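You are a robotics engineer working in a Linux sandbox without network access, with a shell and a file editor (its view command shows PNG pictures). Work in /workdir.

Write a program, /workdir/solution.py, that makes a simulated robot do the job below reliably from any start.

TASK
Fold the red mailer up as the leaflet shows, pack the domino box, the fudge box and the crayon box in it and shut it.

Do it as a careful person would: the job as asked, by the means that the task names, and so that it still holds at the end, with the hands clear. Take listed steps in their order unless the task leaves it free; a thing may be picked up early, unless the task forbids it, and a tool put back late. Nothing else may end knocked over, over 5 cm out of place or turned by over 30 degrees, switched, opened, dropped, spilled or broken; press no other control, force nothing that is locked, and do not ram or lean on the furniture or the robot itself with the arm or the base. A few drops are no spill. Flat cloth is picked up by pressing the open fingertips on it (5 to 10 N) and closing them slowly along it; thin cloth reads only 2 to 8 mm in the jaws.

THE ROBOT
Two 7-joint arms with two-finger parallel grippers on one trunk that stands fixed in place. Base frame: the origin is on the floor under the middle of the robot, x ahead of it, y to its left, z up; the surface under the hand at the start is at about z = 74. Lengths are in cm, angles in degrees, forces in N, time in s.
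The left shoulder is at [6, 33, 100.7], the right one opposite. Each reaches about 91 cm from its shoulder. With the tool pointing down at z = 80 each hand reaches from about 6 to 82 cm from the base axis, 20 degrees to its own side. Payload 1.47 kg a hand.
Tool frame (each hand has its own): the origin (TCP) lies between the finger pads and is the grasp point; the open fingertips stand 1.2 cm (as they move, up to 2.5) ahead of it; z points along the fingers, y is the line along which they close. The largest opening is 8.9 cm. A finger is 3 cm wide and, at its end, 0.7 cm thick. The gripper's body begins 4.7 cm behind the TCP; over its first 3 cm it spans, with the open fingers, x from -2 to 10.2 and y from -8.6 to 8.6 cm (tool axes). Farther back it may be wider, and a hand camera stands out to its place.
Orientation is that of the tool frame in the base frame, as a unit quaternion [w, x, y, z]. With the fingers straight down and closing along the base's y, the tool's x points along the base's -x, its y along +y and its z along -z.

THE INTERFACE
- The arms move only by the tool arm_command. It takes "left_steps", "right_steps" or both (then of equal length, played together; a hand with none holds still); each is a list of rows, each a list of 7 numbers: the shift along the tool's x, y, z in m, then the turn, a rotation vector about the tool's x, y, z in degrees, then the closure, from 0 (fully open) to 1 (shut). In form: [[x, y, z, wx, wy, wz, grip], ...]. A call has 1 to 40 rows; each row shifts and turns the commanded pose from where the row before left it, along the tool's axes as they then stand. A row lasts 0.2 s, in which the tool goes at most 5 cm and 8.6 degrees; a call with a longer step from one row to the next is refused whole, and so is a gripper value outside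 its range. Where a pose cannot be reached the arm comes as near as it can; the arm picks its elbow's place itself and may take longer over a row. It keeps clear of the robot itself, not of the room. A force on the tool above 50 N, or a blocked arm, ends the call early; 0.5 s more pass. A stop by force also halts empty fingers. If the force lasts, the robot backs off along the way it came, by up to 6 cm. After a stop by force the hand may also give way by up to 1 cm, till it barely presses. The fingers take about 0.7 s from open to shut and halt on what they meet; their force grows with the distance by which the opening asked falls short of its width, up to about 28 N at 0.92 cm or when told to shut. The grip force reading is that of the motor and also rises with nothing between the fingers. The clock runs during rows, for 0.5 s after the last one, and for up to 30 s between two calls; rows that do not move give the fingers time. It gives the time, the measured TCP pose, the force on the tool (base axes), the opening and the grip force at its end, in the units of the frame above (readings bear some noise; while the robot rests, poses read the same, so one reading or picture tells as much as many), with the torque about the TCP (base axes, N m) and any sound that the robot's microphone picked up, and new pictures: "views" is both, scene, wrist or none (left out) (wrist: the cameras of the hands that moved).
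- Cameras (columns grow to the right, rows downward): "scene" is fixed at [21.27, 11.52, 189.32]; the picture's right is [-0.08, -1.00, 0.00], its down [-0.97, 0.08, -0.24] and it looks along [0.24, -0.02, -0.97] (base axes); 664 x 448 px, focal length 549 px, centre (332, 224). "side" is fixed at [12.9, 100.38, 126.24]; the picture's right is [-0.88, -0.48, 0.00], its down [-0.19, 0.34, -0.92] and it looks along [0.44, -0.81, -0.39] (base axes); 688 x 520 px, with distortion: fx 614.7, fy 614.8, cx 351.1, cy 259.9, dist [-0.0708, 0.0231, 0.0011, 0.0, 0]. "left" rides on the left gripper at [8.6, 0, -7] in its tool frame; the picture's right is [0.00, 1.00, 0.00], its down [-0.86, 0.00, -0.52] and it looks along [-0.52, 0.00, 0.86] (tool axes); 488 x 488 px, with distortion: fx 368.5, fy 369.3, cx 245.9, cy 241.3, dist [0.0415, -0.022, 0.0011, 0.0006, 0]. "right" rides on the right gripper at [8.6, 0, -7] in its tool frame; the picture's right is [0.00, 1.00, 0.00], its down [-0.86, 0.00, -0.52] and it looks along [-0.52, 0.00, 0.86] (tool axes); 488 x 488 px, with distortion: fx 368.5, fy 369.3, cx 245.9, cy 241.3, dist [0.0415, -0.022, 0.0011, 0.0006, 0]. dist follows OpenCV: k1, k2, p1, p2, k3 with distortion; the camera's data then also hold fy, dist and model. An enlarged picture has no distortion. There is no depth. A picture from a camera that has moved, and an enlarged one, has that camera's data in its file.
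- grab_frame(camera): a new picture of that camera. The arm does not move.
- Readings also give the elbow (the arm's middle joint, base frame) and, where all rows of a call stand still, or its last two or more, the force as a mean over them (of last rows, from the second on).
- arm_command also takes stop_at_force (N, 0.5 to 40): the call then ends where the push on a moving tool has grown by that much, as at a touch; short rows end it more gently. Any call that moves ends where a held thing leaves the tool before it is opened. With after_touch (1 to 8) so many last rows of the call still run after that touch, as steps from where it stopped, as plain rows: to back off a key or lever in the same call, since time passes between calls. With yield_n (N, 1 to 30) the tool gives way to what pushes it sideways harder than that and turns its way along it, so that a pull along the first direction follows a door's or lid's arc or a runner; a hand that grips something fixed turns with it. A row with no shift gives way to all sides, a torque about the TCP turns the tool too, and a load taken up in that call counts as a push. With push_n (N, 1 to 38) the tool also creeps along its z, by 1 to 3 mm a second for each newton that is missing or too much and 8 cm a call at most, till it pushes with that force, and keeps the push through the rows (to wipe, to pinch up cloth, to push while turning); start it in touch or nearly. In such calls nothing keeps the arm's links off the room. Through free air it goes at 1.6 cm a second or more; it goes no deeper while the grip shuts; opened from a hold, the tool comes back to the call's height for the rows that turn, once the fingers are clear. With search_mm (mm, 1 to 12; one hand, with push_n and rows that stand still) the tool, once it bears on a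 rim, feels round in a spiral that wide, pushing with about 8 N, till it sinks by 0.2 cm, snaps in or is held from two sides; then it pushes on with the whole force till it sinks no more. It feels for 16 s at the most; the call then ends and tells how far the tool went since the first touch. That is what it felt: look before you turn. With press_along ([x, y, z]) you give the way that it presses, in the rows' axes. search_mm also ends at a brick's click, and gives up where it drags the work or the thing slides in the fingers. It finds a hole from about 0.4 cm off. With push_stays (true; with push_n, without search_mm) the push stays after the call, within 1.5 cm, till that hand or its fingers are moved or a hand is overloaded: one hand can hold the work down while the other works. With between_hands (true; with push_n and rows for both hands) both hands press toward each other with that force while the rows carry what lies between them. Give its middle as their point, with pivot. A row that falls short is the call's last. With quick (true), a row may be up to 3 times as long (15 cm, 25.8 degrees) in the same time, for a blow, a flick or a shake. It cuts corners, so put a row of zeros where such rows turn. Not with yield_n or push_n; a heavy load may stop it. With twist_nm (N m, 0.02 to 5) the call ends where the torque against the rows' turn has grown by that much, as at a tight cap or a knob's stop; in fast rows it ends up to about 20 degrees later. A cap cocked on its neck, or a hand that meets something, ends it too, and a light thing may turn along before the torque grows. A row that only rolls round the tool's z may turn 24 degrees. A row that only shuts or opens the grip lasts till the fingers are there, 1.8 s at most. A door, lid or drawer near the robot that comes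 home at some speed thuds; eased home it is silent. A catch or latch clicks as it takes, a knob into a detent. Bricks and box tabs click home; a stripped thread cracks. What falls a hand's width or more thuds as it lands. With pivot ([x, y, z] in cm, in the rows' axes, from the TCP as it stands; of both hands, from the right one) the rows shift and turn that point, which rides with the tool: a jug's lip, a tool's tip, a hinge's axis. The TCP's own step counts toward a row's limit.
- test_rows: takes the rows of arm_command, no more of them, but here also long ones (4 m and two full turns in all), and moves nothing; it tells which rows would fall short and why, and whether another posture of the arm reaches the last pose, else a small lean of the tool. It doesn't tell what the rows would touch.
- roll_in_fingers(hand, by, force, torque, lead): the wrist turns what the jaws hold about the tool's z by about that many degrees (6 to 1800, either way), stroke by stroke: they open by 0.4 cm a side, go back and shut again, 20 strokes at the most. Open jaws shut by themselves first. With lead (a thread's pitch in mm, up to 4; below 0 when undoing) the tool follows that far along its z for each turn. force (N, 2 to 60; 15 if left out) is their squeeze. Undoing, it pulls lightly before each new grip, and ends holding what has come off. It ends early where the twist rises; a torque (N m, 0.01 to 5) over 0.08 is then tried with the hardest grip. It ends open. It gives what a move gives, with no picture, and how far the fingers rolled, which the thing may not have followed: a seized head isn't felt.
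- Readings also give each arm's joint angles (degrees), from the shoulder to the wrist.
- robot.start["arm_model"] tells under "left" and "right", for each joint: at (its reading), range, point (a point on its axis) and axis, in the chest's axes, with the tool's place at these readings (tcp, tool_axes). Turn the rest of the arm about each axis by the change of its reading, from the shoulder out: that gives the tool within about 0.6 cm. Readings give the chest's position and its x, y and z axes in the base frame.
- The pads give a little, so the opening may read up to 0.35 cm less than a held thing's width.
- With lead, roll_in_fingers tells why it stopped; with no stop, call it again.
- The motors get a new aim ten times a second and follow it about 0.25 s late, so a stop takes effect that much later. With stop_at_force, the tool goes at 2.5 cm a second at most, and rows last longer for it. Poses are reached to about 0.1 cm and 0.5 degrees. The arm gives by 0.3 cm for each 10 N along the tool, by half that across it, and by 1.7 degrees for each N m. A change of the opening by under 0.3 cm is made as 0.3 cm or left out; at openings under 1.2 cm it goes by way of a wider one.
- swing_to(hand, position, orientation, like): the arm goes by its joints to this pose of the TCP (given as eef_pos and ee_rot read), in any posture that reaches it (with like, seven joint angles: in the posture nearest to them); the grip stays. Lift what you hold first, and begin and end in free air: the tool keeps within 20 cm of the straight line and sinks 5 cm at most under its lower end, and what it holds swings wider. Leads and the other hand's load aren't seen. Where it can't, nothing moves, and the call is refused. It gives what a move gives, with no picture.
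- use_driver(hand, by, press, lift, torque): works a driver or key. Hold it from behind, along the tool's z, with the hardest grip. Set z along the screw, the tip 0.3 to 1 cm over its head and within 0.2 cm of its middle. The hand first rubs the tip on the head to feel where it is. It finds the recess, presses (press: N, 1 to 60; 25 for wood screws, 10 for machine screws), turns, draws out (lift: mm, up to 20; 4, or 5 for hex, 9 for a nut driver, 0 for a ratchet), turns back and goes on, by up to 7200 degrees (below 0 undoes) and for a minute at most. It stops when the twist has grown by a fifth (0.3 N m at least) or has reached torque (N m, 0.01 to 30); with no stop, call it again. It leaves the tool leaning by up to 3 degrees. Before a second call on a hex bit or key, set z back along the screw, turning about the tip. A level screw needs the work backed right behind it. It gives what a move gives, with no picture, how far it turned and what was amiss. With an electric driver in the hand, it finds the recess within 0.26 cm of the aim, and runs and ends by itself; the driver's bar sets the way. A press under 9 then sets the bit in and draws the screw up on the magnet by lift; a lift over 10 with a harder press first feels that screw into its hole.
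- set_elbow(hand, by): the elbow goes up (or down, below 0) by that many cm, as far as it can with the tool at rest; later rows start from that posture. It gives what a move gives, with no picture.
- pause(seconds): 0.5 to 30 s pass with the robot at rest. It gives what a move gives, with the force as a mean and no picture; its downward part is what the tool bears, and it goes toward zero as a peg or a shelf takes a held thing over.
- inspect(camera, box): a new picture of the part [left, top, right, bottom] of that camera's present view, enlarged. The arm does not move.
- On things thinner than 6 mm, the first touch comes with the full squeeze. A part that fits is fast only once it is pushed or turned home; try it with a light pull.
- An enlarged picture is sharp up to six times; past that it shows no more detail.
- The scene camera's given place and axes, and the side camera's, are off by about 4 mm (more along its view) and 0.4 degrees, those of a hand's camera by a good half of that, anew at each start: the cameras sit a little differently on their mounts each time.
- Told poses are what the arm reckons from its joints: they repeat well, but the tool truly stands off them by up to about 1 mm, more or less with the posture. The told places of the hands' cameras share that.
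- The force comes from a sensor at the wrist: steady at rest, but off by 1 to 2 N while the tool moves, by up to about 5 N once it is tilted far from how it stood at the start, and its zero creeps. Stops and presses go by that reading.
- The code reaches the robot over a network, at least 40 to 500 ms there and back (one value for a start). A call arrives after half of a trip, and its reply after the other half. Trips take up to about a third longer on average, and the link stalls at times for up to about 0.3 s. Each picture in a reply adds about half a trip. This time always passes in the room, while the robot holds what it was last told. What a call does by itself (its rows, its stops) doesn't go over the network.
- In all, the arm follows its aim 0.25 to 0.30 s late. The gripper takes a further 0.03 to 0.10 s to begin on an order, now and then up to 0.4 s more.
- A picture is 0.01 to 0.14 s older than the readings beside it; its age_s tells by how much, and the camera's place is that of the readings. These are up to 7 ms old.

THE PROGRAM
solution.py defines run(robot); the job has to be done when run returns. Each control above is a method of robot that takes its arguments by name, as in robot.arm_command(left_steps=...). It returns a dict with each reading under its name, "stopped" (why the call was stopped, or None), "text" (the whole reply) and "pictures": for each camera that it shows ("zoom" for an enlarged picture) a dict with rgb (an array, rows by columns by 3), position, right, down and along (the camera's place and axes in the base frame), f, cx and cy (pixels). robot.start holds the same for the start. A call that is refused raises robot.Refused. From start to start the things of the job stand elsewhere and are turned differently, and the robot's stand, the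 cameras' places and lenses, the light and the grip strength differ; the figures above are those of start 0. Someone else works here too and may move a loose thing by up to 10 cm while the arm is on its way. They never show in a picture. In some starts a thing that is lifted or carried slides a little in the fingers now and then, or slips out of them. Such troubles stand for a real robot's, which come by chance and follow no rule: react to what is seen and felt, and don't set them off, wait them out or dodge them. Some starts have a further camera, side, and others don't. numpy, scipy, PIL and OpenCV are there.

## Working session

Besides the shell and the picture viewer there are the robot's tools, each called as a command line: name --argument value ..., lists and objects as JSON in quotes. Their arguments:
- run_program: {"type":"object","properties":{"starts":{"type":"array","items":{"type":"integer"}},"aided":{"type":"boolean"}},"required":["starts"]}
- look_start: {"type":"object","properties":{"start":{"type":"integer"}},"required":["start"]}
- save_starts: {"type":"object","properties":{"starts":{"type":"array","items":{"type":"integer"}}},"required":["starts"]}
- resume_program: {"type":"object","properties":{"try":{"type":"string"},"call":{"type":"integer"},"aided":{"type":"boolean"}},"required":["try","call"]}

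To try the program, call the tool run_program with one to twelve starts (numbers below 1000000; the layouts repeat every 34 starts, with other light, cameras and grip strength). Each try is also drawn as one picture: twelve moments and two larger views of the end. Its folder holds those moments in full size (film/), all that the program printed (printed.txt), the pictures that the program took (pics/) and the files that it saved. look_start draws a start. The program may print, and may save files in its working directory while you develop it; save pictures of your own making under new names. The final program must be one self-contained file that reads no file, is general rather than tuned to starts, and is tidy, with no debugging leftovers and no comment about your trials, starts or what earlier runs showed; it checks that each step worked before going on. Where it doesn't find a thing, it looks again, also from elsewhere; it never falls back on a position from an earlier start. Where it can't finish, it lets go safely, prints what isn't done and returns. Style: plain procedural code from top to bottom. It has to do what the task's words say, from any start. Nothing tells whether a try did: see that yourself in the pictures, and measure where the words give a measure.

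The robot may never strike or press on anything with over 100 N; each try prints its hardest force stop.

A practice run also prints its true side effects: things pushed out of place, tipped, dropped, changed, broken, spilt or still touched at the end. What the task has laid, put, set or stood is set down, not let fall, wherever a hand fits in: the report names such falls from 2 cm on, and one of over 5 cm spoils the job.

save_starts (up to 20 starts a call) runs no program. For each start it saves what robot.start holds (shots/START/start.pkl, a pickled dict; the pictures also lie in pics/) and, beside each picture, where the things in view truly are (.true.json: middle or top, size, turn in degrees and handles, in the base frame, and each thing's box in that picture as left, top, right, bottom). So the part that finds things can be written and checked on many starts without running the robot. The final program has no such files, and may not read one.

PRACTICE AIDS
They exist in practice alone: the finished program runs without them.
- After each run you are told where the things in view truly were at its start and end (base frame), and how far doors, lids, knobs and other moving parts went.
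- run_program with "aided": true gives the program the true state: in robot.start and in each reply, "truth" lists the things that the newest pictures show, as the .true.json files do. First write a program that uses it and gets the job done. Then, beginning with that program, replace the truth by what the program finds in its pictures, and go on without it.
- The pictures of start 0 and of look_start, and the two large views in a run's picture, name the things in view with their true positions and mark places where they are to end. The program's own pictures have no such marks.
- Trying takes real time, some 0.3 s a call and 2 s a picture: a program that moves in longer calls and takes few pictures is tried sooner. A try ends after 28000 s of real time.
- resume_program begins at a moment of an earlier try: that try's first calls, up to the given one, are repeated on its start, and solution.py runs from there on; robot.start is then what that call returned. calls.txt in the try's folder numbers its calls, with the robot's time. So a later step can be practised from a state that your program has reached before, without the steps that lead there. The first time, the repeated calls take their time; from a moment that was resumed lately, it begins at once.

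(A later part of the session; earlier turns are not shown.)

```bash
cd /workdir && cat src/3_*.py src/7_*.py; cat dev/hook_side.py; cat dev/suffix.py; cat dev/build.sh
```

```text
# ---------------------------------------------------------------- seeing

def project(picture, points):
    """Pixel positions of base frame points."""
    rays = points - np.array(picture["position"])
    depth = np.maximum(rays @ picture["along"], 1e-3)
    x, y = rays @ picture["right"] / depth, rays @ picture["down"] / depth
    if picture.get("dist") is not None:
        k1, k2, p1, p2, k3 = picture["dist"]
        x, y = np.clip(x, -1, 1), np.clip(y, -1, 1)
        r2 = x * x + y * y
        radial = 1 + r2 * (k1 + r2 * (k2 + r2 * k3))
        x, y = (x * radial + 2 * p1 * x * y + p2 * (r2 + 2 * x * x),
                y * radial + 2 * p2 * x * y + p1 * (r2 + 2 * y * y))
    return np.stack([picture["cx"] + picture["f"] * x - 0.5,
                     picture["cy"] + picture.get("fy", picture["f"]) * y - 0.5], axis=-1)


def pixel_size_at(picture, place):
    return (np.append(place[:2], TABLE_Z) - picture["position"]) @ picture["along"] / picture["f"]


def corrected(picture):
    """The scene camera's picture with its mounting error taken out."""
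    seen, true = job.calibration
    axes = {name: yaw_matrix(true[2] - seen[2]) @ picture[name]
            for name in ("right", "down", "along")}
    return dict(picture, position=to_base(from_base(picture["position"], seen), true), **axes)


def scene_picture(around=None, radius=30):
    """The scene camera's whole view, or the part around a place, enlarged."""
    if around is None:
        job.scene = job.robot.grab_frame(camera="scene")["pictures"]["scene"]
        return corrected(job.scene)
    ring = [(radius * cos(angle), 6 + radius * sin(angle)) for angle in range(0, 360, 30)]
    pixels = project(job.scene, to_base(prism(ring, 0, 10), around))
    size = job.scene["rgb"].shape[1::-1]
    box = np.clip([pixels.min(axis=0), pixels.max(axis=0)], 0, size).astype(int).ravel().tolist()
    return corrected(job.robot.inspect(camera="scene", box=box)["pictures"]["zoom"])


def hand_picture(hand):
    return job.robot.grab_frame(camera=SIDE[hand])["pictures"][SIDE[hand]]


def colour_masks(picture):
    """Sort the pixels by their colour relative to the table's wood, which cancels the light."""
    rgb = cv2.GaussianBlur(picture["rgb"].astype(np.float32), (0, 0), 0.9) + 4
    warm, gold = np.log(rgb[..., 0] / rgb[..., 1]), np.log(rgb[..., 1] / rgb[..., 2])
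    wood = (warm > 0.05) & (warm < 0.42) & (gold > 0.14) & (gold < 0.6) & (rgb[..., 1] > 60)
    require(wood.sum() > 500, "the table is not in view")
    warm, gold = warm - np.median(warm[wood]), gold - np.median(gold[wood])
    wood_near = cv2.blur(np.float32(wood), (121, 121))
    light = rgb[..., 1] * (wood_near + 0.01) / (cv2.blur(rgb[..., 1] * wood, (121, 121))
                                                + 0.01 * np.median(rgb[..., 1][wood]))
    glare = (light > 1.22) & (rgb[..., 1] > 205)
    table = ((warm > -0.12) & (warm < 0.18) & (gold > -0.14) & (gold < 0.28)
             & (warm + gold > -0.21) & (light > 0.35) & ~glare)
    red = (warm > 0.27) & (gold < 0.15)
    contrast = cv2.morphologyEx(np.log(rgb + 16), cv2.MORPH_GRADIENT, np.ones((3, 3), np.uint8))
    return {"table": table, "red": red, "glare": glare, "edges": contrast.max(axis=2) > 0.14,
            "green": (warm < -0.33) & (gold > -0.36),
            "blue": (gold < -0.55) & (warm < -0.3),
            "yellow": (gold > 0.28) & (warm < 0.2),
            "other": ~table & ~red & (light > 0.55)}


def map_points():
    return np.moveaxis(np.indices(MAP_SHAPE), 0, -1) / MAP_SCALE + MAP_CORNER


def from_above(picture, masks, height=0.0):
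    """The picture's masks as maps of the table."""
    points = np.dstack([map_points(), np.full(MAP_SHAPE, TABLE_Z + height)])
    pixels = project(picture, points).clip(-9, 9999).astype(np.float32)
    return {name: cv2.remap(mask.astype(np.float32), pixels, None, cv2.INTER_LINEAR)
            for name, mask in masks.items()}


def drawn(polygons, place, shape=MAP_SHAPE, corner=MAP_CORNER):
    """A map that is 1 where the polygons lie when their frame is at this place."""
    image = np.zeros(shape, np.float32)
    for polygon in polygons:
        cells = (to_base(polygon, place) - corner)[:, ::-1] * MAP_SCALE
        cv2.fillPoly(image, [np.rint(cells * 16).astype(np.int32)], 1, shift=4)
    return image


def stencil(polygons, yaw, radius):
    return drawn(polygons, (0, 0, yaw), (2 * radius * MAP_SCALE + 1,) * 2, -radius)


def mean_under(image, kernel):
    return cv2.filter2D(image, -1, kernel / kernel.sum(), borderType=cv2.BORDER_CONSTANT)


def distance_from(mask):
    return cv2.distanceTransform(np.uint8(mask < 0.5), cv2.DIST_L2, 5) / MAP_SCALE


def best_place(scores, yaws):
    index, row, column = np.unravel_index(np.argmax(scores), np.shape(scores))
    return scores[index][row, column], np.append(map_points()[row, column], yaws[index])


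def outline_pixels(thing, table):
    """Points OUTLINE_MARGIN outside the mask's outline, where that is bare table."""
    smooth = cv2.GaussianBlur(thing.astype(np.float32), (0, 0), 1.5)
    contours = cv2.findContours(np.uint8(smooth > 0.5), cv2.RETR_LIST, cv2.CHAIN_APPROX_NONE)[0]
    points = np.vstack([c[::3, 0] for c in contours if len(c) > 40] + [np.zeros((0, 2), int)])
    outward = -np.stack(np.gradient(smooth)[::-1], axis=-1)[points[:, 1], points[:, 0]]
    outward /= np.linalg.norm(outward, axis=1, keepdims=True) + 1e-9
    keep = np.ones(len(points), bool)
    for distance, mask in ((-3, thing), (4, table), (7, table)):
        probe = np.rint(points + distance * outward).astype(int)
        probe = probe.clip(0, np.subtract(thing.shape[::-1], 1))
        keep &= mask[probe[:, 1], probe[:, 0]]
    return (points + (OUTLINE_MARGIN + 0.5) * outward)[keep]


def outside_by(picture, pixels, solids):
    """How far each pixel lies outside the joint silhouette of some convex solids, in pixels."""
    distances = []
    for solid in solids:
        corners = project(picture, solid)
        hull = corners[cv2.convexHull(corners.astype(np.float32), returnPoints=False)[:, 0]]
        edges = np.roll(hull, -1, axis=0) - hull
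        normals = edges[:, ::-1] * [1, -1] / (np.linalg.norm(edges, axis=1, keepdims=True) + 1e-9)
        normals = np.vstack([normals, np.eye(2), -np.eye(2)]).T
        distances.append((pixels @ normals - (hull @ normals).max(axis=0)).max(axis=1))
    return np.min(distances, axis=0)


def fit_outline(picture, pixels, solids_at, guess, leeway):
    """Adjust a model's values until its silhouette runs along the outline pixels.

    Returns the values, the length of outline that agrees with them and its share of the whole.
    """
    values = guess = np.array(guess, float)
    if len(pixels) < 10:
        return values, 0.0, 0.0
    pixel_size = pixel_size_at(picture, guess)

    def misfit(trial):
        off = outside_by(picture, pixels, solids_at(trial)) - OUTLINE_MARGIN
        return np.append(off * pixel_size, 0.3 * (trial - guess) / leeway)

    for tolerance in (0.8, 0.25, 0.1):
        values = least_squares(misfit, values, loss="cauchy", f_scale=tolerance, x_scale=leeway,
                               bounds=(guess - leeway, guess + leeway), ftol=1e-3, max_nfev=15).x
    agrees = np.abs(misfit(values)[:len(pixels)]) < 0.35
    return values, agrees.sum() * 3 * pixel_size, agrees.mean()


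def card_mask(masks, pixel_size):
    """The mailer's red faces together with its cut edges, which are brown and full of contrast."""
    red = cv2.morphologyEx(np.uint8(masks["red"]), cv2.MORPH_OPEN, np.ones((3, 3), np.uint8))
    beside = cv2.distanceTransform(1 - red, cv2.DIST_L2, 5) * pixel_size < 0.7
    card = cv2.morphologyEx(red | (beside & masks["edges"]), cv2.MORPH_CLOSE,
                            cv2.getStructuringElement(cv2.MORPH_ELLIPSE, (5, 5)))
    return (red > 0) | (cv2.distanceTransform(card, cv2.DIST_L2, 5) > 2.3)


def fit_mailer(picture, guess, *creases):
    """The mailer's place and its folds, with the springy ones measured; None if it isn't there."""
    creases = {**job.springy, **dict.fromkeys(creases, LOOSE)}

    def folds_of(values):
        return {**job.folds, **dict(zip(creases, values[3:]))}

    def solids_at(values):
        return mailer_solids(values[:3], folds_of(values))

    masks = colour_masks(picture)
    pixels = outline_pixels(card_mask(masks, pixel_size_at(picture, guess)), masks["table"])
    start = np.array([*guess, *(job.folds[name] for name in creases)])
    leeway = np.array([5, 5, 20, *creases.values()])
    best = fit_outline(picture, pixels, solids_at, start, leeway)
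    for change in itertools.product(np.diag(leeway)[3:], (-0.3, 0.3)):
        if best[2] < 0.93:
            trial = fit_outline(picture, pixels, solids_at, start + np.multiply(*change), leeway)
            best = max(best, trial, key=lambda fit: fit[1])
    fitted, length, share = best
    if length < 15 or share < 0.6:
        return None
    return SimpleNamespace(place=fitted[:3], folds=folds_of(fitted), share=share)


def track_mailer(*creases):
    """Bring job.place and job.folds up to date; tell whether the mailer looks as it should."""
    seen = fit_mailer(scene_picture(job.place, 25), job.place, *creases)
    if seen:
        job.place, job.folds = seen.place, seen.folds
    return bool(seen)


def is_still_at(place, within=0.4):
    seen = fit_mailer(scene_picture(place), place)
    return seen and np.all(np.abs(seen.place - place) < (within, within, 4 * within))


def find_mailer(picture):
    """Look for the mailer where it was folded, then search the whole table for its shape."""
    fits = [fit_mailer(scene_picture(job.mailer, 25), job.mailer)] if job.folds else []
    maps = from_above(picture, colour_masks(picture), FRONT_HEIGHT if job.folds else 0)
    plan = [cv2.convexHull(solid[:, :2].astype(np.float32))[:, 0]
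            for solid in mailer_solids((0, 0, 0), job.folds)]
    yaws = FACING + (np.arange(-42, 43, 6) if job.folds else np.arange(-180, 180, 6))
    scores = np.array([mean_under(maps["red"] - maps["table"], stencil(plan, yaw, 30))
                       for yaw in yaws])
    while len(fits) < 5 and not any(seen and seen.share > 0.85 for seen in fits):
        guess = best_place(scores, yaws)[1]
        fits.append(fit_mailer(scene_picture(guess), guess))
        scores[np.abs(wrapped(yaws - guess[2])) < 20] -= 1
    best = max(filter(None, fits), key=lambda seen: seen.share, default=None)
    return best and best.place


def find_boxes(picture, names):
    """The places of those of the named boxes that lie on the table in this picture."""
    masks = colour_masks(picture)
    maps = from_above(picture, masks, BOX_HEIGHT / 2)
    yaws = np.arange(0, 180, 10)
    scores = {}
    for name in names:
        colour = maps[BOXES[name][2]]
        rivals = sum(maps[box[2]] for box in BOXES.values()) - colour
        pale = np.maximum(colour, np.maximum(0.75 * maps["glare"], 0.6 * maps["other"]) - rivals)
        ground = (maps["table"] + maps["red"] + rivals).clip(0, 1)
        scores[name] = []
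        for yaw in yaws:
            inner, edge, outer = (stencil([box_outline(name, margin)], yaw, 9)
                                  for margin in (-0.4, 0.4, 1.6))
            rim = outer - edge
            alone = mean_under(ground, rim) * (mean_under(maps["table"], rim) > 0.25)
            outlined = (mean_under(maps["edges"], edge - inner)
                        * (1 - mean_under(maps["red"] + rivals, inner)))
            washed_out = np.maximum(mean_under(pale, inner), 0.75 * outlined) * alone ** 2
            scores[name].append(np.maximum(mean_under(colour, inner), washed_out) * alone)
    found = {}
    vacant = 1 - drawn([rectangle(-9.5, 9.5, -6.5, 15)], job.mailer) * bool(job.folds)
    while scores:
        best = {name: best_place(np.array(score) * vacant, yaws) for name, score in scores.items()}
        name = max(best, key=lambda candidate: best[candidate][0])
        score, guess = best[name]
        del scores[name]
        if score > 0.42:
            vacant *= 1 - drawn([box_outline(name, 1.5)], guess)
            found[name] = guess
    pixels = outline_pixels(~masks["table"] & ~masks["red"], masks["table"])
    return {name: fit_box(picture, pixels, name, guess) for name, guess in found.items()}


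def fit_box(picture, pixels, name, guess):
    def solids_at(place):
        return [to_base(prism(box_outline(name), 0, BOX_HEIGHT), place)]

    surround = to_base(prism(box_outline(name, 1), 0, BOX_HEIGHT), guess)
    near = pixels[outside_by(picture, pixels, [surround]) < OUTLINE_MARGIN]
    place, length, _ = fit_outline(picture, near, solids_at, guess, np.array([3, 3, 27]))
    return place if length > 12 else guess


def find_table_edge(table):
    """The x of the table's near edge, from the columns of the map where it can be seen."""
    solid = cv2.morphologyEx(table, cv2.MORPH_OPEN, np.ones((8, 4), np.uint8)) > 0.5
    solid &= np.abs(map_points()[..., 1]) < 45
    starts = np.sort(solid.argmax(axis=0)[solid.any(axis=0)]) / MAP_SCALE + MAP_CORNER[0]
    alike = np.abs(starts[:, None] - starts) < 1.1
    straight = np.flatnonzero(alike.sum(axis=1) > 15 * MAP_SCALE)
    require(len(straight), "the table's edge is not in view")
    return starts[straight][starts[straight] < starts[straight[0]] + 2.1].mean() - 0.5 / MAP_SCALE


def search_with_hands(names):
    """Look for boxes with the hands' cameras, from high above the table."""
    found = {}
    for hand, side, ahead in itertools.product(SIDE, (45, 20), (35, 52)):
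        if len(found) < len(names):
            swing(hand, pose(side, 0, 36, pitch=-15, roll=180 if side < 30 else 140),
                  (ahead, 0, FACING), UPRIGHT_ELBOW)
            found = {**find_boxes(hand_picture(hand), names), **found}
            park(hand)
    return found


def survey(names):
    """Park the hands and look over the table for the mailer, the named boxes and free room."""
    park(LEFT, RIGHT)
    for _ in range(3):
        picture = scene_picture()
        mailer = find_mailer(picture)
        if mailer is not None:
            break
    require(mailer is not None, "the mailer can't be found")
    job.mailer = mailer
    boxes = find_boxes(picture, names)
    table = from_above(picture, colour_masks(picture))["table"]
    edge = find_table_edge(table)
    flat = drawn(BLANK, mailer) * (not job.folds) + sum(drawn([box_outline(name)], place)
                                                        for name, place in boxes.items())
    unknown = np.uint8((table < 0.5) & (distance_from(flat) > 1.2))
    unknown = cv2.morphologyEx(unknown, cv2.MORPH_OPEN, np.ones((7, 7), np.uint8))
    return SimpleNamespace(
        boxes=boxes, edge=edge, room=distance_from(unknown),
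        clearance=distance_from(unknown * (map_points()[..., 0] > edge + 30)))


def calibrate_scene_camera():
    """Compare the scene camera's view of the flat blank with that of a hand's camera.

    The hand looks from two opposite sides, so that its own camera's error cancels.
    """
    job.calibration = job.place, job.place
    survey([])
    middle = to_base(np.array([0, 3]), job.mailer)
    hand = LEFT if middle[1] > 0 else RIGHT
    job.place = np.array([min(middle[0], 50), middle[1], FACING])
    places = []
    for ahead, roll in ((4, 0), (-4, 180)):
        travel(hand, pose(0, ahead, 24, roll=roll))
        seen = fit_mailer(hand_picture(hand), job.mailer)
        places += [seen.place] if seen else []
    park(hand)
    if len(places) < 2 or np.ptp(places, axis=0).max() > 1.5 or not is_still_at(job.mailer):
        return False
    job.calibration = job.mailer, np.mean(places, axis=0)
    return True


# ---------------------------------------------------------------- packing and shutting

def lower_into_mailer(grasp, layer):
    """Set a held box down on what the mailer holds already. Tells whether it got there."""
    hand = grasp.hand
    above = pose(0, -0.1, 9.2, gap=job.gap[hand])
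    way_in = [changed(above, x=26, y=-6, z=3), changed(above, x=19, y=-4, z=3),
              changed(above, x=16.5, y=-4), changed(above, y=-4), above]
    rest = grasp.grip[2] + CARD + layer * BOX_HEIGHT
    nudge(hand, z=2.5)
    job.place = job.mailer
    move(hand, way_in[0], step=2)
    if holds(grasp) and track_mailer():
        move(hand, *way_in[1:], changed(above, z=rest + 3), step=2.5)
        if holds(grasp):
            move(hand, changed(above, z=rest - 0.6), step=0.3, touch=5)
        if holds(grasp) and measured(hand)[2] < rest + 2.6:
            set_jaws(hand, BOXES[grasp.name][1] + 0.5)
            way_out = changed(aimed(hand), z=12)
            move(hand, way_out, changed(way_out, y=-5), changed(way_out, x=24, y=-5), step=2)
            return is_still_at(job.place, within=2)
        move(hand, *way_in[::-1], step=2)
    set_down(grasp, grasp.place)
    return False


def seen_inside(name):
    """Whether the box's colour shows in the mailer's opening, as when it has slipped in."""
    job.place = job.mailer
    travel(RIGHT, pose(20, -8, 24, roll=180), pose(0, -2, 24, pitch=15, roll=180))
    picture = hand_picture(RIGHT)
    park(RIGHT)
    colour = from_above(picture, colour_masks(picture), 3)[BOXES[name][2]]
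    return colour[drawn([rectangle(-7, 7, -5, 5)], job.mailer) > 0].mean() > 0.08


def pack_box(name):
    """Put one box in the mailer. One that can't be taken from straight above is moved first."""
    layer = list(BOXES).index(name)
    for _ in range(7):
        view = survey(list(BOXES)[layer:])
        if name not in view.boxes:
            if seen_inside(name):
                return
            view.boxes.update(search_with_hands([name]))
            require(name in view.boxes, f"the {name} can't be found")
        grasp = plan_grasp(name, view.boxes)
        if grasp and grasp.upright:
            grasp = pick_up(grasp, view.boxes)
            if grasp and lower_into_mailer(grasp, layer):
                return
        else:
            put_aside([name] if grasp else list(view.boxes), view, work_area(job.mailer))
    raise RuntimeError(f"the {name} doesn't go in")


def over_ridge(lid, tuck):
    """One fingertip on the tuck flap and the other on the lid, for these angles of the two."""
    flap = lid + tuck
    on_flap = from_ridge(lid, flap, 4, CARD / 2) + (np.interp(flap, (75, 105), (0.6, 0)), 0)
    on_lid = from_ridge(lid, lid, -4.7, CARD / 2)
    span = on_lid - on_flap if lid >= 40 else np.array([5, np.interp(lid, (0, 25), (1.3, 0))])
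    return pose(1, *(on_flap + span / 2 + (0, 0.3)), 15, -bearing(span), 90, np.linalg.norm(span))


def brace_mailer():
    """Push the left wall a little, to be sure where it is, then bear down on its narrow top."""
    beside = pose(8.66, 0.3, 5.5, lean=70, roll=0)
    above = changed(beside, x=7.9, y=-1, z=10)
    survey([])
    job.place = job.mailer
    travel(LEFT, changed(above, x=20, y=-3, z=14), shifted(beside, x=2))
    require(is_still_at(job.place, within=1), "the mailer has been moved")
    job.place = np.append(to_base(np.array([0.6, 0]), job.place), job.place[2])
    move(LEFT, beside, step=0.3)
    move(LEFT, shifted(beside, x=0.6), changed(above, x=9.3), above, step=1.5)
    move(LEFT, changed(above, z=7.4), step=0.2)
    require(measured(LEFT)[2] > 7.65, "the finger missed the left wall's top")


def looks_shut():
    """Whether, seen from its side, no card stands out of the shut mailer's outline."""
    job.folds.update(lid=90, tuck=90)
    travel(RIGHT, changed(aimed(RIGHT), x=12), pose(16, 0, 12, lean=65, gap=FULL_GAP))
    picture = hand_picture(RIGHT)
    seen = fit_mailer(picture, job.place)
    if not seen:
        return False
    patches = cv2.connectedComponents(np.uint8(colour_masks(picture)["red"]))[1]
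    card = np.argwhere(patches == np.bincount(patches[patches > 0]).argmax())[:, ::-1]
    beyond = outside_by(picture, card, mailer_solids(seen.place, seen.folds))
    return np.mean(beyond * pixel_size_at(picture, seen.place) > 1) < 0.01


def shut_lid():
    """Swing the lid over, steer its tuck flap in behind the front wall and press the lid down."""
    def pressing(lid):
        return pose(0, HALF_DEPTH - 6 * sin(lid) - 2.85, LID_HINGE_Z + 6 * cos(lid) - 0.63,
                    pitch=-15, gap=6)

    lids, tucks = (-50, -20, 0, 25, 37, 46, 60), (52, 60, 72, 100, 124, 123, 117)
    path = [over_ridge(lid, np.interp(lid, lids, tucks)) for lid in range(-54, 61, 3)]
    travel(RIGHT, changed(path[0], x=22, z=24), changed(path[0], x=16), path[0])
    move(RIGHT, *path, step=0.6)
    move(RIGHT, *map(pressing, (66, 75, 85, 90, 92)), step=0.3)
    nudge(RIGHT, step=0.5, z=11)
    nudge(LEFT, z=5)
    park(LEFT)
    require(looks_shut(), "the lid has sprung open again")


# What is done, by which function, and how often it may be tried.
STEPS = [("laying the blank ready", lay_blank_ready, 3),
         ("raising the front wall", raise_front, 1),
         ("raising the back wall", raise_back, 1),
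         ("folding the ears in", fold_all_ears, 1),
         ("closing the right wall", close_right_side, 1),
         ("closing the left wall", close_left_side, 1),
         ("folding the lid's wings", fold_wings, 1),
         ("folding the tuck flap", crease_tuck, 1),
         *((f"packing the {name}", partial(pack_box, name), 2) for name in BOXES),
         ("steadying the mailer", brace_mailer, 3),
         ("shutting the lid", shut_lid, 1)]


def begin(robot):
    job.robot, job.reply = robot, robot.start
    job.place = np.array([*BEST_WORK_PLACE, FACING])
    job.aim = {hand: measured_tcp(hand) for hand in SIDE}
    job.gap = {hand: reading(hand, "finger_gap") for hand in SIDE}
    job.roll = {hand: 180 * hand + FACING for hand in SIDE}
    job.folds, job.springy = {}, {}
    job.clicks = 0


def withdraw():
    """Let go of whatever is held and take the hands clear."""
    def release(hand):
        if aimed(hand)[2] < 25:
            let_go(hand, min(FULL_GAP, reading(hand, "finger_gap") + 1.5))

    for hand in sorted(SIDE, key=lambda hand: -aimed(hand)[0]):
        for action in (release, park):
            try:
                action(hand)
            except (RuntimeError, job.robot.Refused) as trouble:
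                print(f"The {SIDE[hand]} hand is hindered: {trouble}")


def attempt(name, step):
    try:
        step()
    except (RuntimeError, job.robot.Refused) as trouble:
        print(f"Trouble while {name}: {trouble}.")
        withdraw()
        return False
    return True


def run(robot):
    begin(robot)
    for number, (name, step, tries) in enumerate(STEPS):
        if not any(attempt(name, step) for _ in range(tries)):
            print("Not done:", ", ".join(left[0] for left in STEPS[number:]))
            return
    withdraw()
    print("The mailer is folded, packed and shut.")

np.set_printoptions(precision=1,suppress=True,linewidth=200)
_AB={'front wall':'F','back wall':'B','lid':'L','right front ear':'rfe','left front ear':'lfe','right back ear':'rbe','left back ear':'lbe','right outer wall':'rO','right wall top':'rT','right inner wall':'rI','right lid wing':'rW'}
def _st(tag):
    r=job.robot.grab_frame(camera='scene');T={t['name']:t for t in r['truth']}
    m=T.get('red mailer')
    print(tag,'R',measured(RIGHT)[:3],np.round(reading(RIGHT,'wrist_force')),'L',measured(LEFT)[[0,1,2,6]],np.round(reading(LEFT,'wrist_force')),m and (from_base(np.array(m['centre'][:2]),job.place),round(m['yaw']-job.place[2]),m['tilt']),*['%s%.0f'%(a,T['red mailer '+n]['now']) for n,a in _AB.items() if 'red mailer '+n in T])
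def run(robot):
    global move,travel
    begin(robot)
    p,A=measured_tcp(RIGHT);at=pose(27,.3,2.2,pitch=-14,roll=150)
    yaw=bearing((A@tool_axes(at).T)[:,0]);q=tcp_of(RIGHT,at,(0,0,yaw))[0]
    job.place=np.array([*(p-q)[:2],yaw]);job.gap[RIGHT]=job.gap[LEFT]=0
    print(job.place);_st('start')
    _mv=move;n=[0]
    def move(hand,*poses,**k):
        n[0]+=1
        if n[0]>2: raise SystemExit
        for i in range(0,len(poses),4):
            _mv(hand,*poses[i:i+4],**k);_st(n[0])
    travel=lambda *a:None
    close_side(RIGHT)


# ======== DEV
import pickle as _pk, base64 as _b64, sys as _sys, traceback as _tb
np.set_printoptions(precision=1,suppress=True,linewidth=200)
_D={'n':0,'T':{},'A':{}}
_AB={'front wall':'F','back wall':'B','lid':'L','tuck flap':'T','right front ear':'rfe','left front ear':'lfe','right back ear':'rbe','left back ear':'lbe','right outer wall':'rO','right wall top':'rT','right inner wall':'rI','left outer wall':'lO','left wall top':'lT','left inner wall':'lI','right lid wing':'rW','left lid wing':'lW'}
_LOG=open('log.txt','w',buffering=1)
def _log(*a): print(_D['n'],*a,file=_LOG)
def _where():
    return '>'.join('%s:%d'%(f.name[:12],f.lineno) for f in [f for f in _tb.extract_stack() if 'solution' in f.filename and f.name[0] not in '_<' and f.name not in('run','move','move_hands','travel','nudge','swing','follow_mailer','set_jaws','settle','track_mailer','scene_picture')][-2:])
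def _true_place():
    T=_D['T'];m=T.get('red mailer')
    if not m: return None
    yaw=m['yaw'];a,b=T.get('red mailer right outer wall'),T.get('red mailer left outer wall')
    if a and b: yaw=bearing(np.subtract(a['pivot'],b['pivot']))
    return np.array([*m['centre'][:2],yaw])
def _state():
    T=_D['T'];s='';p=_true_place()
    if p is not None:
        d=from_base(p[:2],job.place);y=wrapped(2*(p[2]-job.place[2]))/2;t=T['red mailer']['tilt']
        if (np.abs(d).max()>.15 or abs(y)>.9 or t) and np.abs(d).max()<12: s='M%s %.0f t%s '%(d,y,t)
    A={a:T['red mailer '+n]['now'] for n,a in _AB.items() if 'red mailer '+n in T}
    ch={k:v for k,v in A.items() if abs(v-_D['A'].get(k,0))>1.4};_D['A'].update(ch)
    return s+' '.join('%s%.0f'%kv for kv in ch.items())
class _Robot:
    def __init__(s,r): s._r=r;s.start=r.start;s.Refused=r.Refused
    def __getattr__(s,name):
        def _f(**kw):
            try: r=getattr(s._r,name)(**kw)
            except s.Refused as e: _log('REFUSED',name,_where(),e);raise
            _D['n']+=1
            if r.get('truth'): _D['T']={t['name']:t for t in r['truth']}
            if name in('arm_command','swing_to'):
                job.reply=r;hs=[h for h in SIDE if SIDE[h]+'_steps' in kw or kw.get('hand')==SIDE[h]]
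                _D['last']=(hs,name,[l[:150] for l in r['text'].split('\n') if (not l.startswith(('left','right','t:','chest','stops so')) or 'reach' in l)])
            return r
        return _f
def _line():
    hs,name,extra=_D['last']
    _log(_where(),'SW'*(name=='swing_to'),*['|%s%s g%.1f F%s%s'%(SIDE[h][0],measured(h)[:3] if measured(h)[2]>.45 else measured(h)[:3].round(2).tolist(),measured(h)[6],np.round(np.array(reading(h,'wrist_force'))@yaw_matrix(job.place[2])*[h,1,1]).astype(int),
        ' J%s'%np.round(reading(h,'joint angles')).astype(int) ) for h in hs],_state(),*extra)
def _wrap(name,after):
    f=globals()[name]
    def _g(*a,**k):
        r=None
        try: r=f(*a,**k);return r
        finally: after(r,*a,**k)
    globals()[name]=_g
_wrap('move_hands',lambda r,*a,**k:_line());_wrap('swing',lambda r,*a,**k:_line())
def _fo(r,picture,pixels,solids_at,guess,leeway):
    if r is None: return
    p=_true_place();e=''
    if p is not None and np.linalg.norm(p[:2]-r[0][:2])<6: e='err%s %.1f'%(from_base(r[0][:2],p).round(2).tolist(),wrapped(r[0][2]-p[2]))
    _log('  fit',r[0],'len%.0f sh%.2f'%r[1:],e)
_wrap('fit_outline',_fo)
def _fb(r,picture,names):
    if names and r is not None: _log('  boxes',*['%s%s%s'%(n[0],p,'err%s'%np.r_[p[:2]-_D['T'][n]['centre'][:2],wrapped(2*(p[2]-_D['T'][n]['yaw']))/2] if n in _D['T'] else '') for n,p in r.items()],'MISSING'*(len(r)<len(names)))
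_wrap('find_boxes',_fb)
_wrap('plan_route',lambda r,view:r and _log('  route edge %.1f'%view.edge,r[0][[0,8,-9,-1]].tolist().__class__ and r[0][[0,8,-9,-1]].ravel(),'work',r[1]))
def _req(r,c,t):
    if not c: _log('FAIL',t)
_wrap('require',_req)
def _stage(i,f):
    def _g():
        if i>=_UNTIL: _sys.exit(0)
        _log('=====',getattr(f,'__name__','pack'));f()
        d={k:v for k,v in vars(job).items() if k not in('robot','reply')}
        d['scene']=dict(d['scene'],rgb=np.zeros(d['scene']['rgb'].shape[:2]+(0,)))
        _pk.dump((d,_D['n'],_D['A']),open('ck_%d.pkl'%(i+1),'wb'));_log('CK',i+1,'t',job.reply.get('t'))
    return _g
_begin=begin
def begin(robot):
    _begin(_Robot(robot))
    if _CK: d,_D['n'],_D['A']=_pk.loads(_b64.b64decode(_CK));vars(job).update(d)
    STEPS[:]=[(n,_stage(i,f),k) for i,(n,f,k) in enumerate(STEPS)][_FROM:]
#!/bin/bash
# build.sh final | build.sh [UNTIL] [RUN CKNUM]
cd /workdir
cat src/[1-9]_*.py > solution.py
if [ "$1" != final ]; then
cat dev/suffix.py >> solution.py
echo "_UNTIL=${1:-99}" >> solution.py
if [ -n "$2" ]; then echo "_FROM=$3;_CK='$(base64 -w0 runs/$2*/ck_$3.pkl)'" >> solution.py; grep " CK $3 " runs/$2*/log.txt; else echo "_FROM=0;_CK=None" >> solution.py; fi
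fi
python3 -m py_compile solution.py
```

View /workdir/tmp/end_081.png

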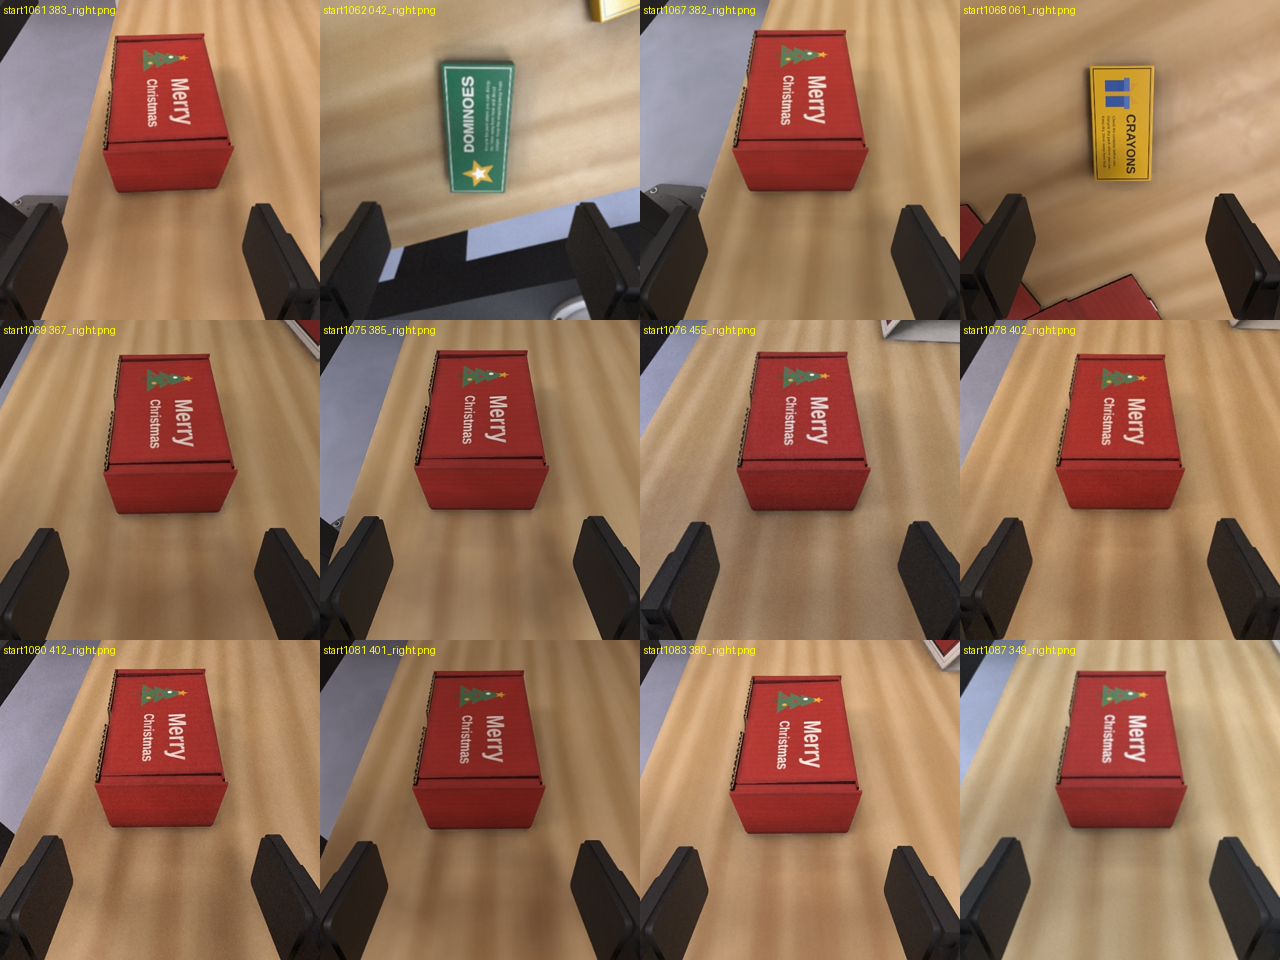

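```bash
cd /workdir; ls runs | tail -12; for r in 083 084 085; do for d in runs/${r}_*; do echo $d; cat $d/printed.txt | cut -c1-230; ls $d/pics | head -30; done; done
```

```text
081_start1075
081_start1076
081_start1078
081_start1080
081_start1081
081_start1083
081_start1087
082_start1062
082_start1068
083_start1062
084_start1068
085_start1062
runs/083_start1062
[ 48.1   0.9 -88.7]
start R [27.   0.3  2.2] [-0.  0. -0.] L [7.8 0.4 2.7 0.3] [-1.  1.  8.] (array([ 0.2, -0.2]), 0, 0) F88 B87 L1 lfe90 lbe90 rT1 rI-0
1 R [23.5  0.3  5.2] [ 1. -5.  1.] L [8.1 0.5 2.7 0.3] [1. 5. 6.] (array([-0.1, -0.1]), 0, 0) F89 B87 L1 lfe91 lbe91 rT12 rI12
1 R [20.6  0.2  9.2] [-1. -2.  1.] L [7.9 0.4 2.7 0.3] [1. 2. 3.] (array([-0. , -0.2]), 0, 0) F90 B87 L1 lfe91 lbe91 rT26 rI19 rW0
1 R [16.8  0.3 11.7] [-0. -1. -0.] L [7.8 0.4 2.6 0.3] [-3.  2. 13.] (array([ 0.1, -0.2]), 0, 0) F90 B88 L1 lfe91 lbe91 rT42 rI19 rW0
1 R [12.   0.2 12.7] [0. 0. 0.] L [7.9 0.3 2.5 0.3] [2. 2. 7.] (array([ 0.1, -0.2]), 0, 0) F92 B89 lfe90 lbe90 rO56 rT48 rI18 rW0
2 R [ 8.4  0.2 11.6] [-1. -0.  0.] L [7.8 0.3 2.5 0.3] [-0.  0.  1.] (array([ 0.1, -0.2]), 0, 0) F92 B89 lfe90 lbe90 rO71 rT57 rI18 rW0
2 R [6.9 0.1 8.8] [-1. -0.  0.] L [7.8 0.4 2.5 0.3] [-2.  1.  4.] (array([ 0.1, -0.2]), 0, 0) F92 L1 rfe91 lfe90 rbe88 lbe90 rO76 rT81 rI17 rW0
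2 R [6.8 0.2 8.2] [-2. -0.  6.] L [7.8 0.4 2.5 0.3] [-0.  1.  1.] (array([ 0.1, -0.2]), 0, 0) F92 L1 rfe91 lfe90 rbe88 lbe90 rO76 rT75 rI29 rW0
201_scene.json
201_scene.png
203_scene.json
203_scene.png
205_scene.json
205_scene.png
207_scene.json
207_scene.png
209_scene.json
209_scene.png
211_scene.json
211_scene.png
213_scene.json
213_scene.png
215_scene.json
215_scene.png
runs/084_start1068
[ 48.6  -0.2 -88.1]
start R [27.   0.3  2.2] [ 0. -0.  0.] L [7.8 0.5 2.8 0.3] [-2.  0.  9.] (array([ 0.1, -0.2]), 0, 0) F78 B86 L1 lfe88 lbe88 rT0 rI-0
1 R [23.4  0.4  5.2] [-0. -2.  1.] L [7.9 0.5 2.8 0.3] [-0.  1.  6.] (array([ 0. , -0.2]), 0, 0) F78 B86 L1 lfe88 lbe89 rT3 rI3
1 R [20.7  0.2  9.1] [ 0. -1. -0.] L [7.9 0.5 2.8 0.3] [-1.  2.  8.] (array([-0.1, -0.2]), 0, 0) F78 B86 lfe89 lbe89 rT9 rI8 rW0
1 R [16.9  0.3 11.7] [ 0. -1. -0.] L [7.9 0.5 2.8 0.3] [2. 1. 8.] (array([-0.1, -0.2]), 0, 0) F78 B86 lfe89 lbe89 rO63 rT8 rI7 rW0
1 R [11.9  0.2 12.6] [ 0. -1.  0.] L [7.9 0.5 2.8 0.3] [-0.  2.  9.] (array([ 0. , -0.2]), 0, 0) F78 B86 lfe89 lbe89 rO86 rT6 rI5 rW0
2 R [ 8.5  0.3 11.5] [-0. -1.  1.] L [7.9 0.5 2.8 0.3] [-0.  1.  8.] (array([ 0. , -0.2]), 0, 0) F78 B86 lfe89 lbe89 rO90 rT25 rI14 rW0
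2 R [7.  0.2 8.8] [ 1. -1.  2.] L [7.9 0.5 2.8 0.3] [0. 1. 8.] (array([ 0. , -0.3]), 0, 0) L1 rfe90 lfe89 rbe90 lbe89 rO90 rT63 rI19 rW0
2 R [6.9 0.2 8. ] [ 0. -0.  2.] L [7.9 0.5 2.8 0.3] [-1.  1. 10.] (array([ 0. , -0.3]), 0, 0) L1 rfe90 lfe89 rbe90 lbe89 rO90 rT63 rI32 rW0
249_scene.json
249_scene.png
251_scene.json
251_scene.png
253_scene.json
253_scene.png
255_scene.json
255_scene.png
257_scene.json
257_scene.png
259_scene.json
259_scene.png
261_scene.json
261_scene.png
263_scene.json
263_scene.png
runs/085_start1062
[ 48.1   0.9 -88.7]
start R [27.   0.3  2.2] [-0.  0. -0.] L [7.8 0.4 2.7 0.3] [-1.  1.  8.] (array([ 0.2, -0.2]), 0, 0) F88 B87 L1 lfe90 lbe90 rT1 rI-0
1 R [24.9  0.3  2.2] [-0. -3. -0.] L [7.9 0.4 2.7 0.3] [-6.  4. 14.] (array([ 0.1, -0.2]), 0, 0) F89 B87 L1 lfe90 lbe90 rT1 rI0
1 R [24.5  0.3  2.9] [-0. -5.  0.] L [8.  0.4 2.7 0.3] [-4.  6. 16.] (array([-0.1, -0.2]), 0, 0) F90 B88 L1 lfe91 lbe91 rT1 rI0
1 R [24.   0.3  4. ] [-0. -6.  1.] L [8.1 0.4 2.5 0.3] [-11.   8.  23.] (array([-0.2, -0.2]), 0, 0) F91 B88 L1 lfe91 lbe92 rT8 rI8
1 R [23.4  0.2  5.2] [ 0. -5.  1.] L [8.  0.4 2.5 0.3] [ 0.  5. 12.] (array([-0.2, -0.2]), 0, 0) F92 B89 L1 lfe91 lbe92 rT12 rI12
1 R [22.7  0.3  6.3] [-1. -4.  1.] L [8.  0.4 2.4 0.3] [-4.  6. 12.] (array([-0.1, -0.3]), 0, 0) F93 B89 L1 lfe91 lbe91 rT13 rI12
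1 R [22.1  0.3  7.4] [-1. -3.  1.] L [7.9 0.4 2.4 0.3] [-2.  4.  3.] (array([-0. , -0.3]), 0, 0) F93 B89 L1 lfe91 lbe91 rT14 rI14
1 R [21.4  0.2  8.3] [-1. -3.  1.] L [7.9 0.4 2.4 0.3] [-1.  4.  2.] (array([-0. , -0.2]), 0, 0) F93 B90 L1 lfe91 lbe91 rT18 rI17
1 R [20.6  0.2  9.2] [-1. -2.  0.] L [7.9 0.4 2.4 0.3] [-1.  2.  2.] (array([-0. , -0.2]), 0, 0) F93 B90 L1 lfe91 lbe91 rT28 rI19 rW0
1 R [19.8  0.2  9.9] [-1. -1.  0.] L [7.9 0.4 2.4 0.3] [-2.  2.  3.] (array([ 0.1, -0.2]), 0, 0) F93 B90 L1 lfe91 lbe91 rT32 rI20 rW0
1 R [18.9  0.2 10.7] [-1. -1.  0.] L [7.9 0.4 2.4 0.3] [-1.  2.  4.] (array([ 0.1, -0.2]), 0, 0) F93 B90 L1 lfe91 lbe91 rT34 rI20 rW0
202_right.json
202_right.png
203_left.json
203_left.png
204_scene.json
204_scene.png
206_right.json
206_right.png
207_left.json
207_left.png
208_scene.json
208_scene.png
210_right.json
210_right.png
211_left.json
211_left.png
212_scene.json
212_scene.png
214_right.json
214_right.png
215_left.json
215_left.png
216_scene.json
216_scene.png
218_right.json
218_right.png
219_left.json
219_left.png
220_scene.json
220_scene.png
```

```bash
cd /workdir && python3 - <<'E'
import glob,cv2,numpy as np
d='runs/085_start1062/pics/'
R=sorted(glob.glob(d+'*_right.png'));L=sorted(glob.glob(d+'*_left.png'));S=sorted(glob.glob(d+'*_scene.png'))
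idx=[0,1,3,7]
rows=[]
for X in (R,L):
    rows.append(np.hstack([cv2.resize(cv2.imread(X[i]),(360,360)) for i in idx]))
rows.append(np.hstack([cv2.resize(cv2.imread(S[i])[100:340,300:540],(360,360)) for i in idx]))
cv2.imwrite('tmp/a.png',np.vstack(rows))
E
```

```text
(no output)
```

View /workdir/tmp/a.png

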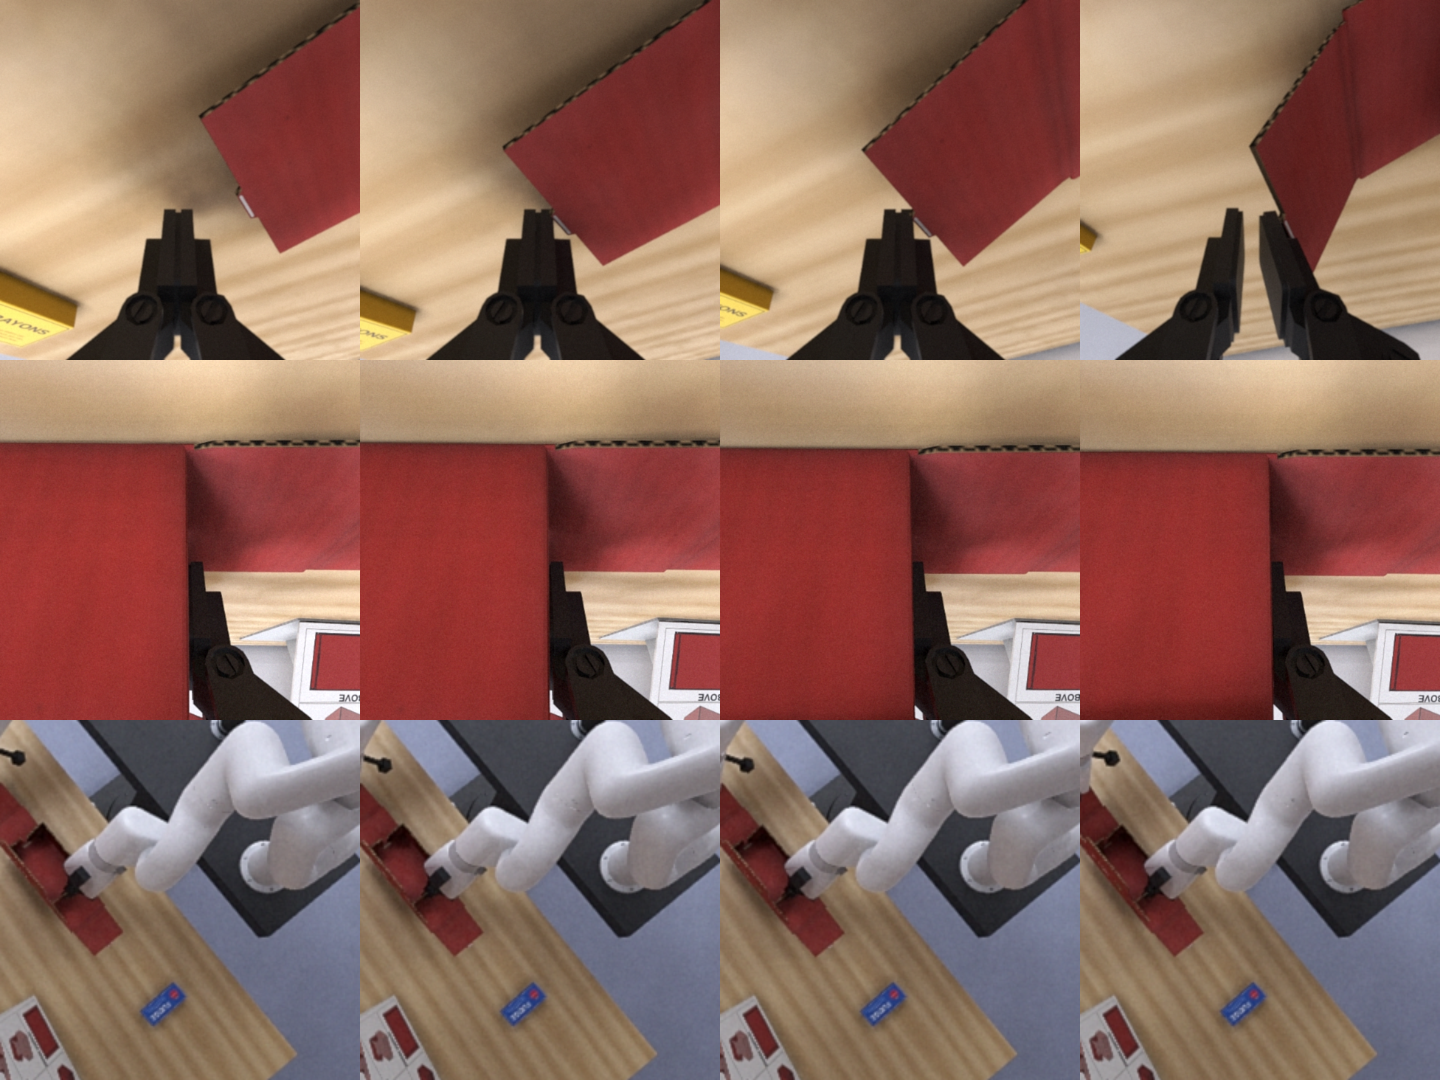

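```bash
cd /workdir && sed -n 175,215p runs/081_start1068/calls.txt | cut -c1-200; cat runs/081_start1068/printed.txt; echo; sed -n 135,165p runs/081_start1062/calls.txt | cut -c1-160; grep -n "grip_left" runs/082_start1068/log.txt | sed 's/ J\[[^]]*\]//' | cut -c1-220
```

```text
175 380.2 s arm_command
176 381.4 s arm_command
177 381.4 s inspect
178 383.5 s arm_command
179 385.9 s arm_command
180 389.5 s arm_command
181 391.5 s arm_command
182 393.3 s arm_command
183 395.1 s arm_command
184 395.1 s inspect
185 397.7 s arm_command
186 399.1 s arm_command
187 400.3 s arm_command
188 401.1 s arm_command
189 403.0 s arm_command
190 404.4 s arm_command
191 406.0 s arm_command
192 406.1 s inspect
193 415.0 s arm_command
194 416.6 s arm_command
195 418.9 s arm_command
196 420.8 s arm_command
197 421.6 s arm_command
198 422.6 s arm_command
199 424.1 s arm_command
200 424.9 s swing_to
201 430.3 s arm_command
202 435.5 s arm_command
203 436.7 s arm_command
204 437.5 s arm_command
205 439.6 s arm_command
206 442.8 s arm_command
207 442.9 s inspect
208 447.4 s arm_command
209 451.2 s arm_command
210 453.6 s arm_command
211 457.1 s arm_command
212 458.1 s arm_command
213 460.5 s arm_command
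214 462.7 s arm_command
215 463.7 s arm_command
Trouble while closing the right wall: the right wall's tab doesn't click home.
Not done: closing the right wall, closing the left wall, folding the lid's wings, folding the tuck flap, packing the domino box, packing the fudge box, packing the crayon box, steadying the mailer, shutting the lid

135 345.7 s arm_command
136 347.8 s arm_command
137 349.6 s arm_command
138 349.8 s inspect
139 352.8 s arm_command
140 354.4 s arm_command
141 355.6 s arm_command
142 356.6 s arm_command
143 358.2 s arm_command
144 359.7 s arm_command
145 362.5 s arm_command
146 362.8 s inspect
147 372.0 s arm_command
148 373.8 s arm_command
149 376.3 s arm_command
150 378.2 s arm_command
151 379.2 s arm_command
152 380.7 s arm_command
153 383.1 s arm_command
154 384.1 s swing_to
155 389.5 s arm_command
156 394.9 s arm_command
157 396.3 s arm_command
158 397.3 s arm_command
159 399.6 s arm_command
160 403.0 s arm_command
161 403.3 s inspect
162 408.2 s arm_command
163 412.2 s arm_command
164 414.9 s arm_command
165 417.0 s arm_command
178:153 close_right_:1167>grip_left_ea:1072  |r[20.1 -3.1 17.9] g6.0 F[0 1 0] rO17
180:155 grip_left_ea:1074>right_hand_t:1034  |r[ 2.2 -6.6  4.9] g6.0 F[0 0 0] M[ 0.1 -0.2] 0 t0 
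181:156 grip_left_ea:1074>right_hand_t:1035  |r[ 2.3 -5.3  4.9] g1.5 F[-1  0  0] M[ 0.1 -0.2] 0 t0 
184:159 grip_left_ea:1075>let_go:378  |l[ 3.  -5.4  3.9] g1.8 F[0 0 0] M[ 0.1 -0.2] 0 t0 F88
185:160 grip_left_ea:1075>let_go:379  |l[ 6.7 -5.4 11.8] g1.8 F[0 0 0] 
186:161 close_right_:1167>grip_left_ea:1076  |l[20.2 -6.  17. ] g1.8 F[1 0 0] 
188:164 close_right_:1167>grip_left_ea:1078  |l[ 8.  -3.   9.2] g3.0 F[0 0 0] M[ 0.  -0.2] 0 t0 
189:165 close_right_:1167>grip_left_ea:1080  |l[8.1 0.8 3.3] g3.0 F[1 0 1] M[ 0.  -0.2] 0 t0 
190:166 close_right_:1167>grip_left_ea:1081  |l[8.1 0.7 2.8] g3.0 F[1 0 1] M[ 0.  -0.2] 0 t0  stopped in row 6 (left hand): the force on the tool changed by as much as was asked; the commanded pose now lies on the row's 
191:167 close_right_:1167>grip_left_ea:1083  |l[8.1 0.7 2.7] g3.0 F[-1  0  5] M[ 0.  -0.2] 0 t0 
192:168 grip_left_ea:1084>let_go:378  |r[ 2.3 -5.5  5. ] g3.0 F[0 0 0] M[ 0.  -0.2] 0 t0 
193:169 grip_left_ea:1084>let_go:379  |r[ 8.7 -5.7 11.3] g3.0 F[-1  0  0] M[ 0.  -0.2] 0 t0 
194:170 grip_left_ea:1084>let_go:379 SW |r[ 8.7 -5.7 11.1] g3.0 F[0 0 0] M[ 0.  -0.2] 0 t0 
195:171 close_right_:1167>grip_left_ea:1085  |r[ 3.6 22.7 10.4] g0.0 F[-1  0  0] M[ 0.  -0.2] 0 t0 
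196:172 close_right_:1167>grip_left_ea:1086  |r[ 3.4  7.5 20. ] g0.0 F[0 1 0] M[ 0.1 -0.2] 0 t0 B86
197:173 grip_left_ea:1087>pinch:366  |l[8.  0.7 2.7] g0.4 F[0 0 5] M[0. 0.] 1 t0 F86 L3 lbe88
198:174 grip_left_ea:1087>pinch:367  |l[8.  0.7 2.7] g0.4 F[ 0 -1  7] M[0. 0.] 1 t0 
199:175 close_right_:1167>grip_left_ea:1088  |r[18.  10.7 19.5] g0.0 F[-1  0  0] M[-0.1  0. ] 1 t0 L1
200:176 close_right_:1167>grip_left_ea:1089  |r[22. -0. 16.] g0.0 F[0 0 0] M[-0.1 -0.1] 1 t0 
```

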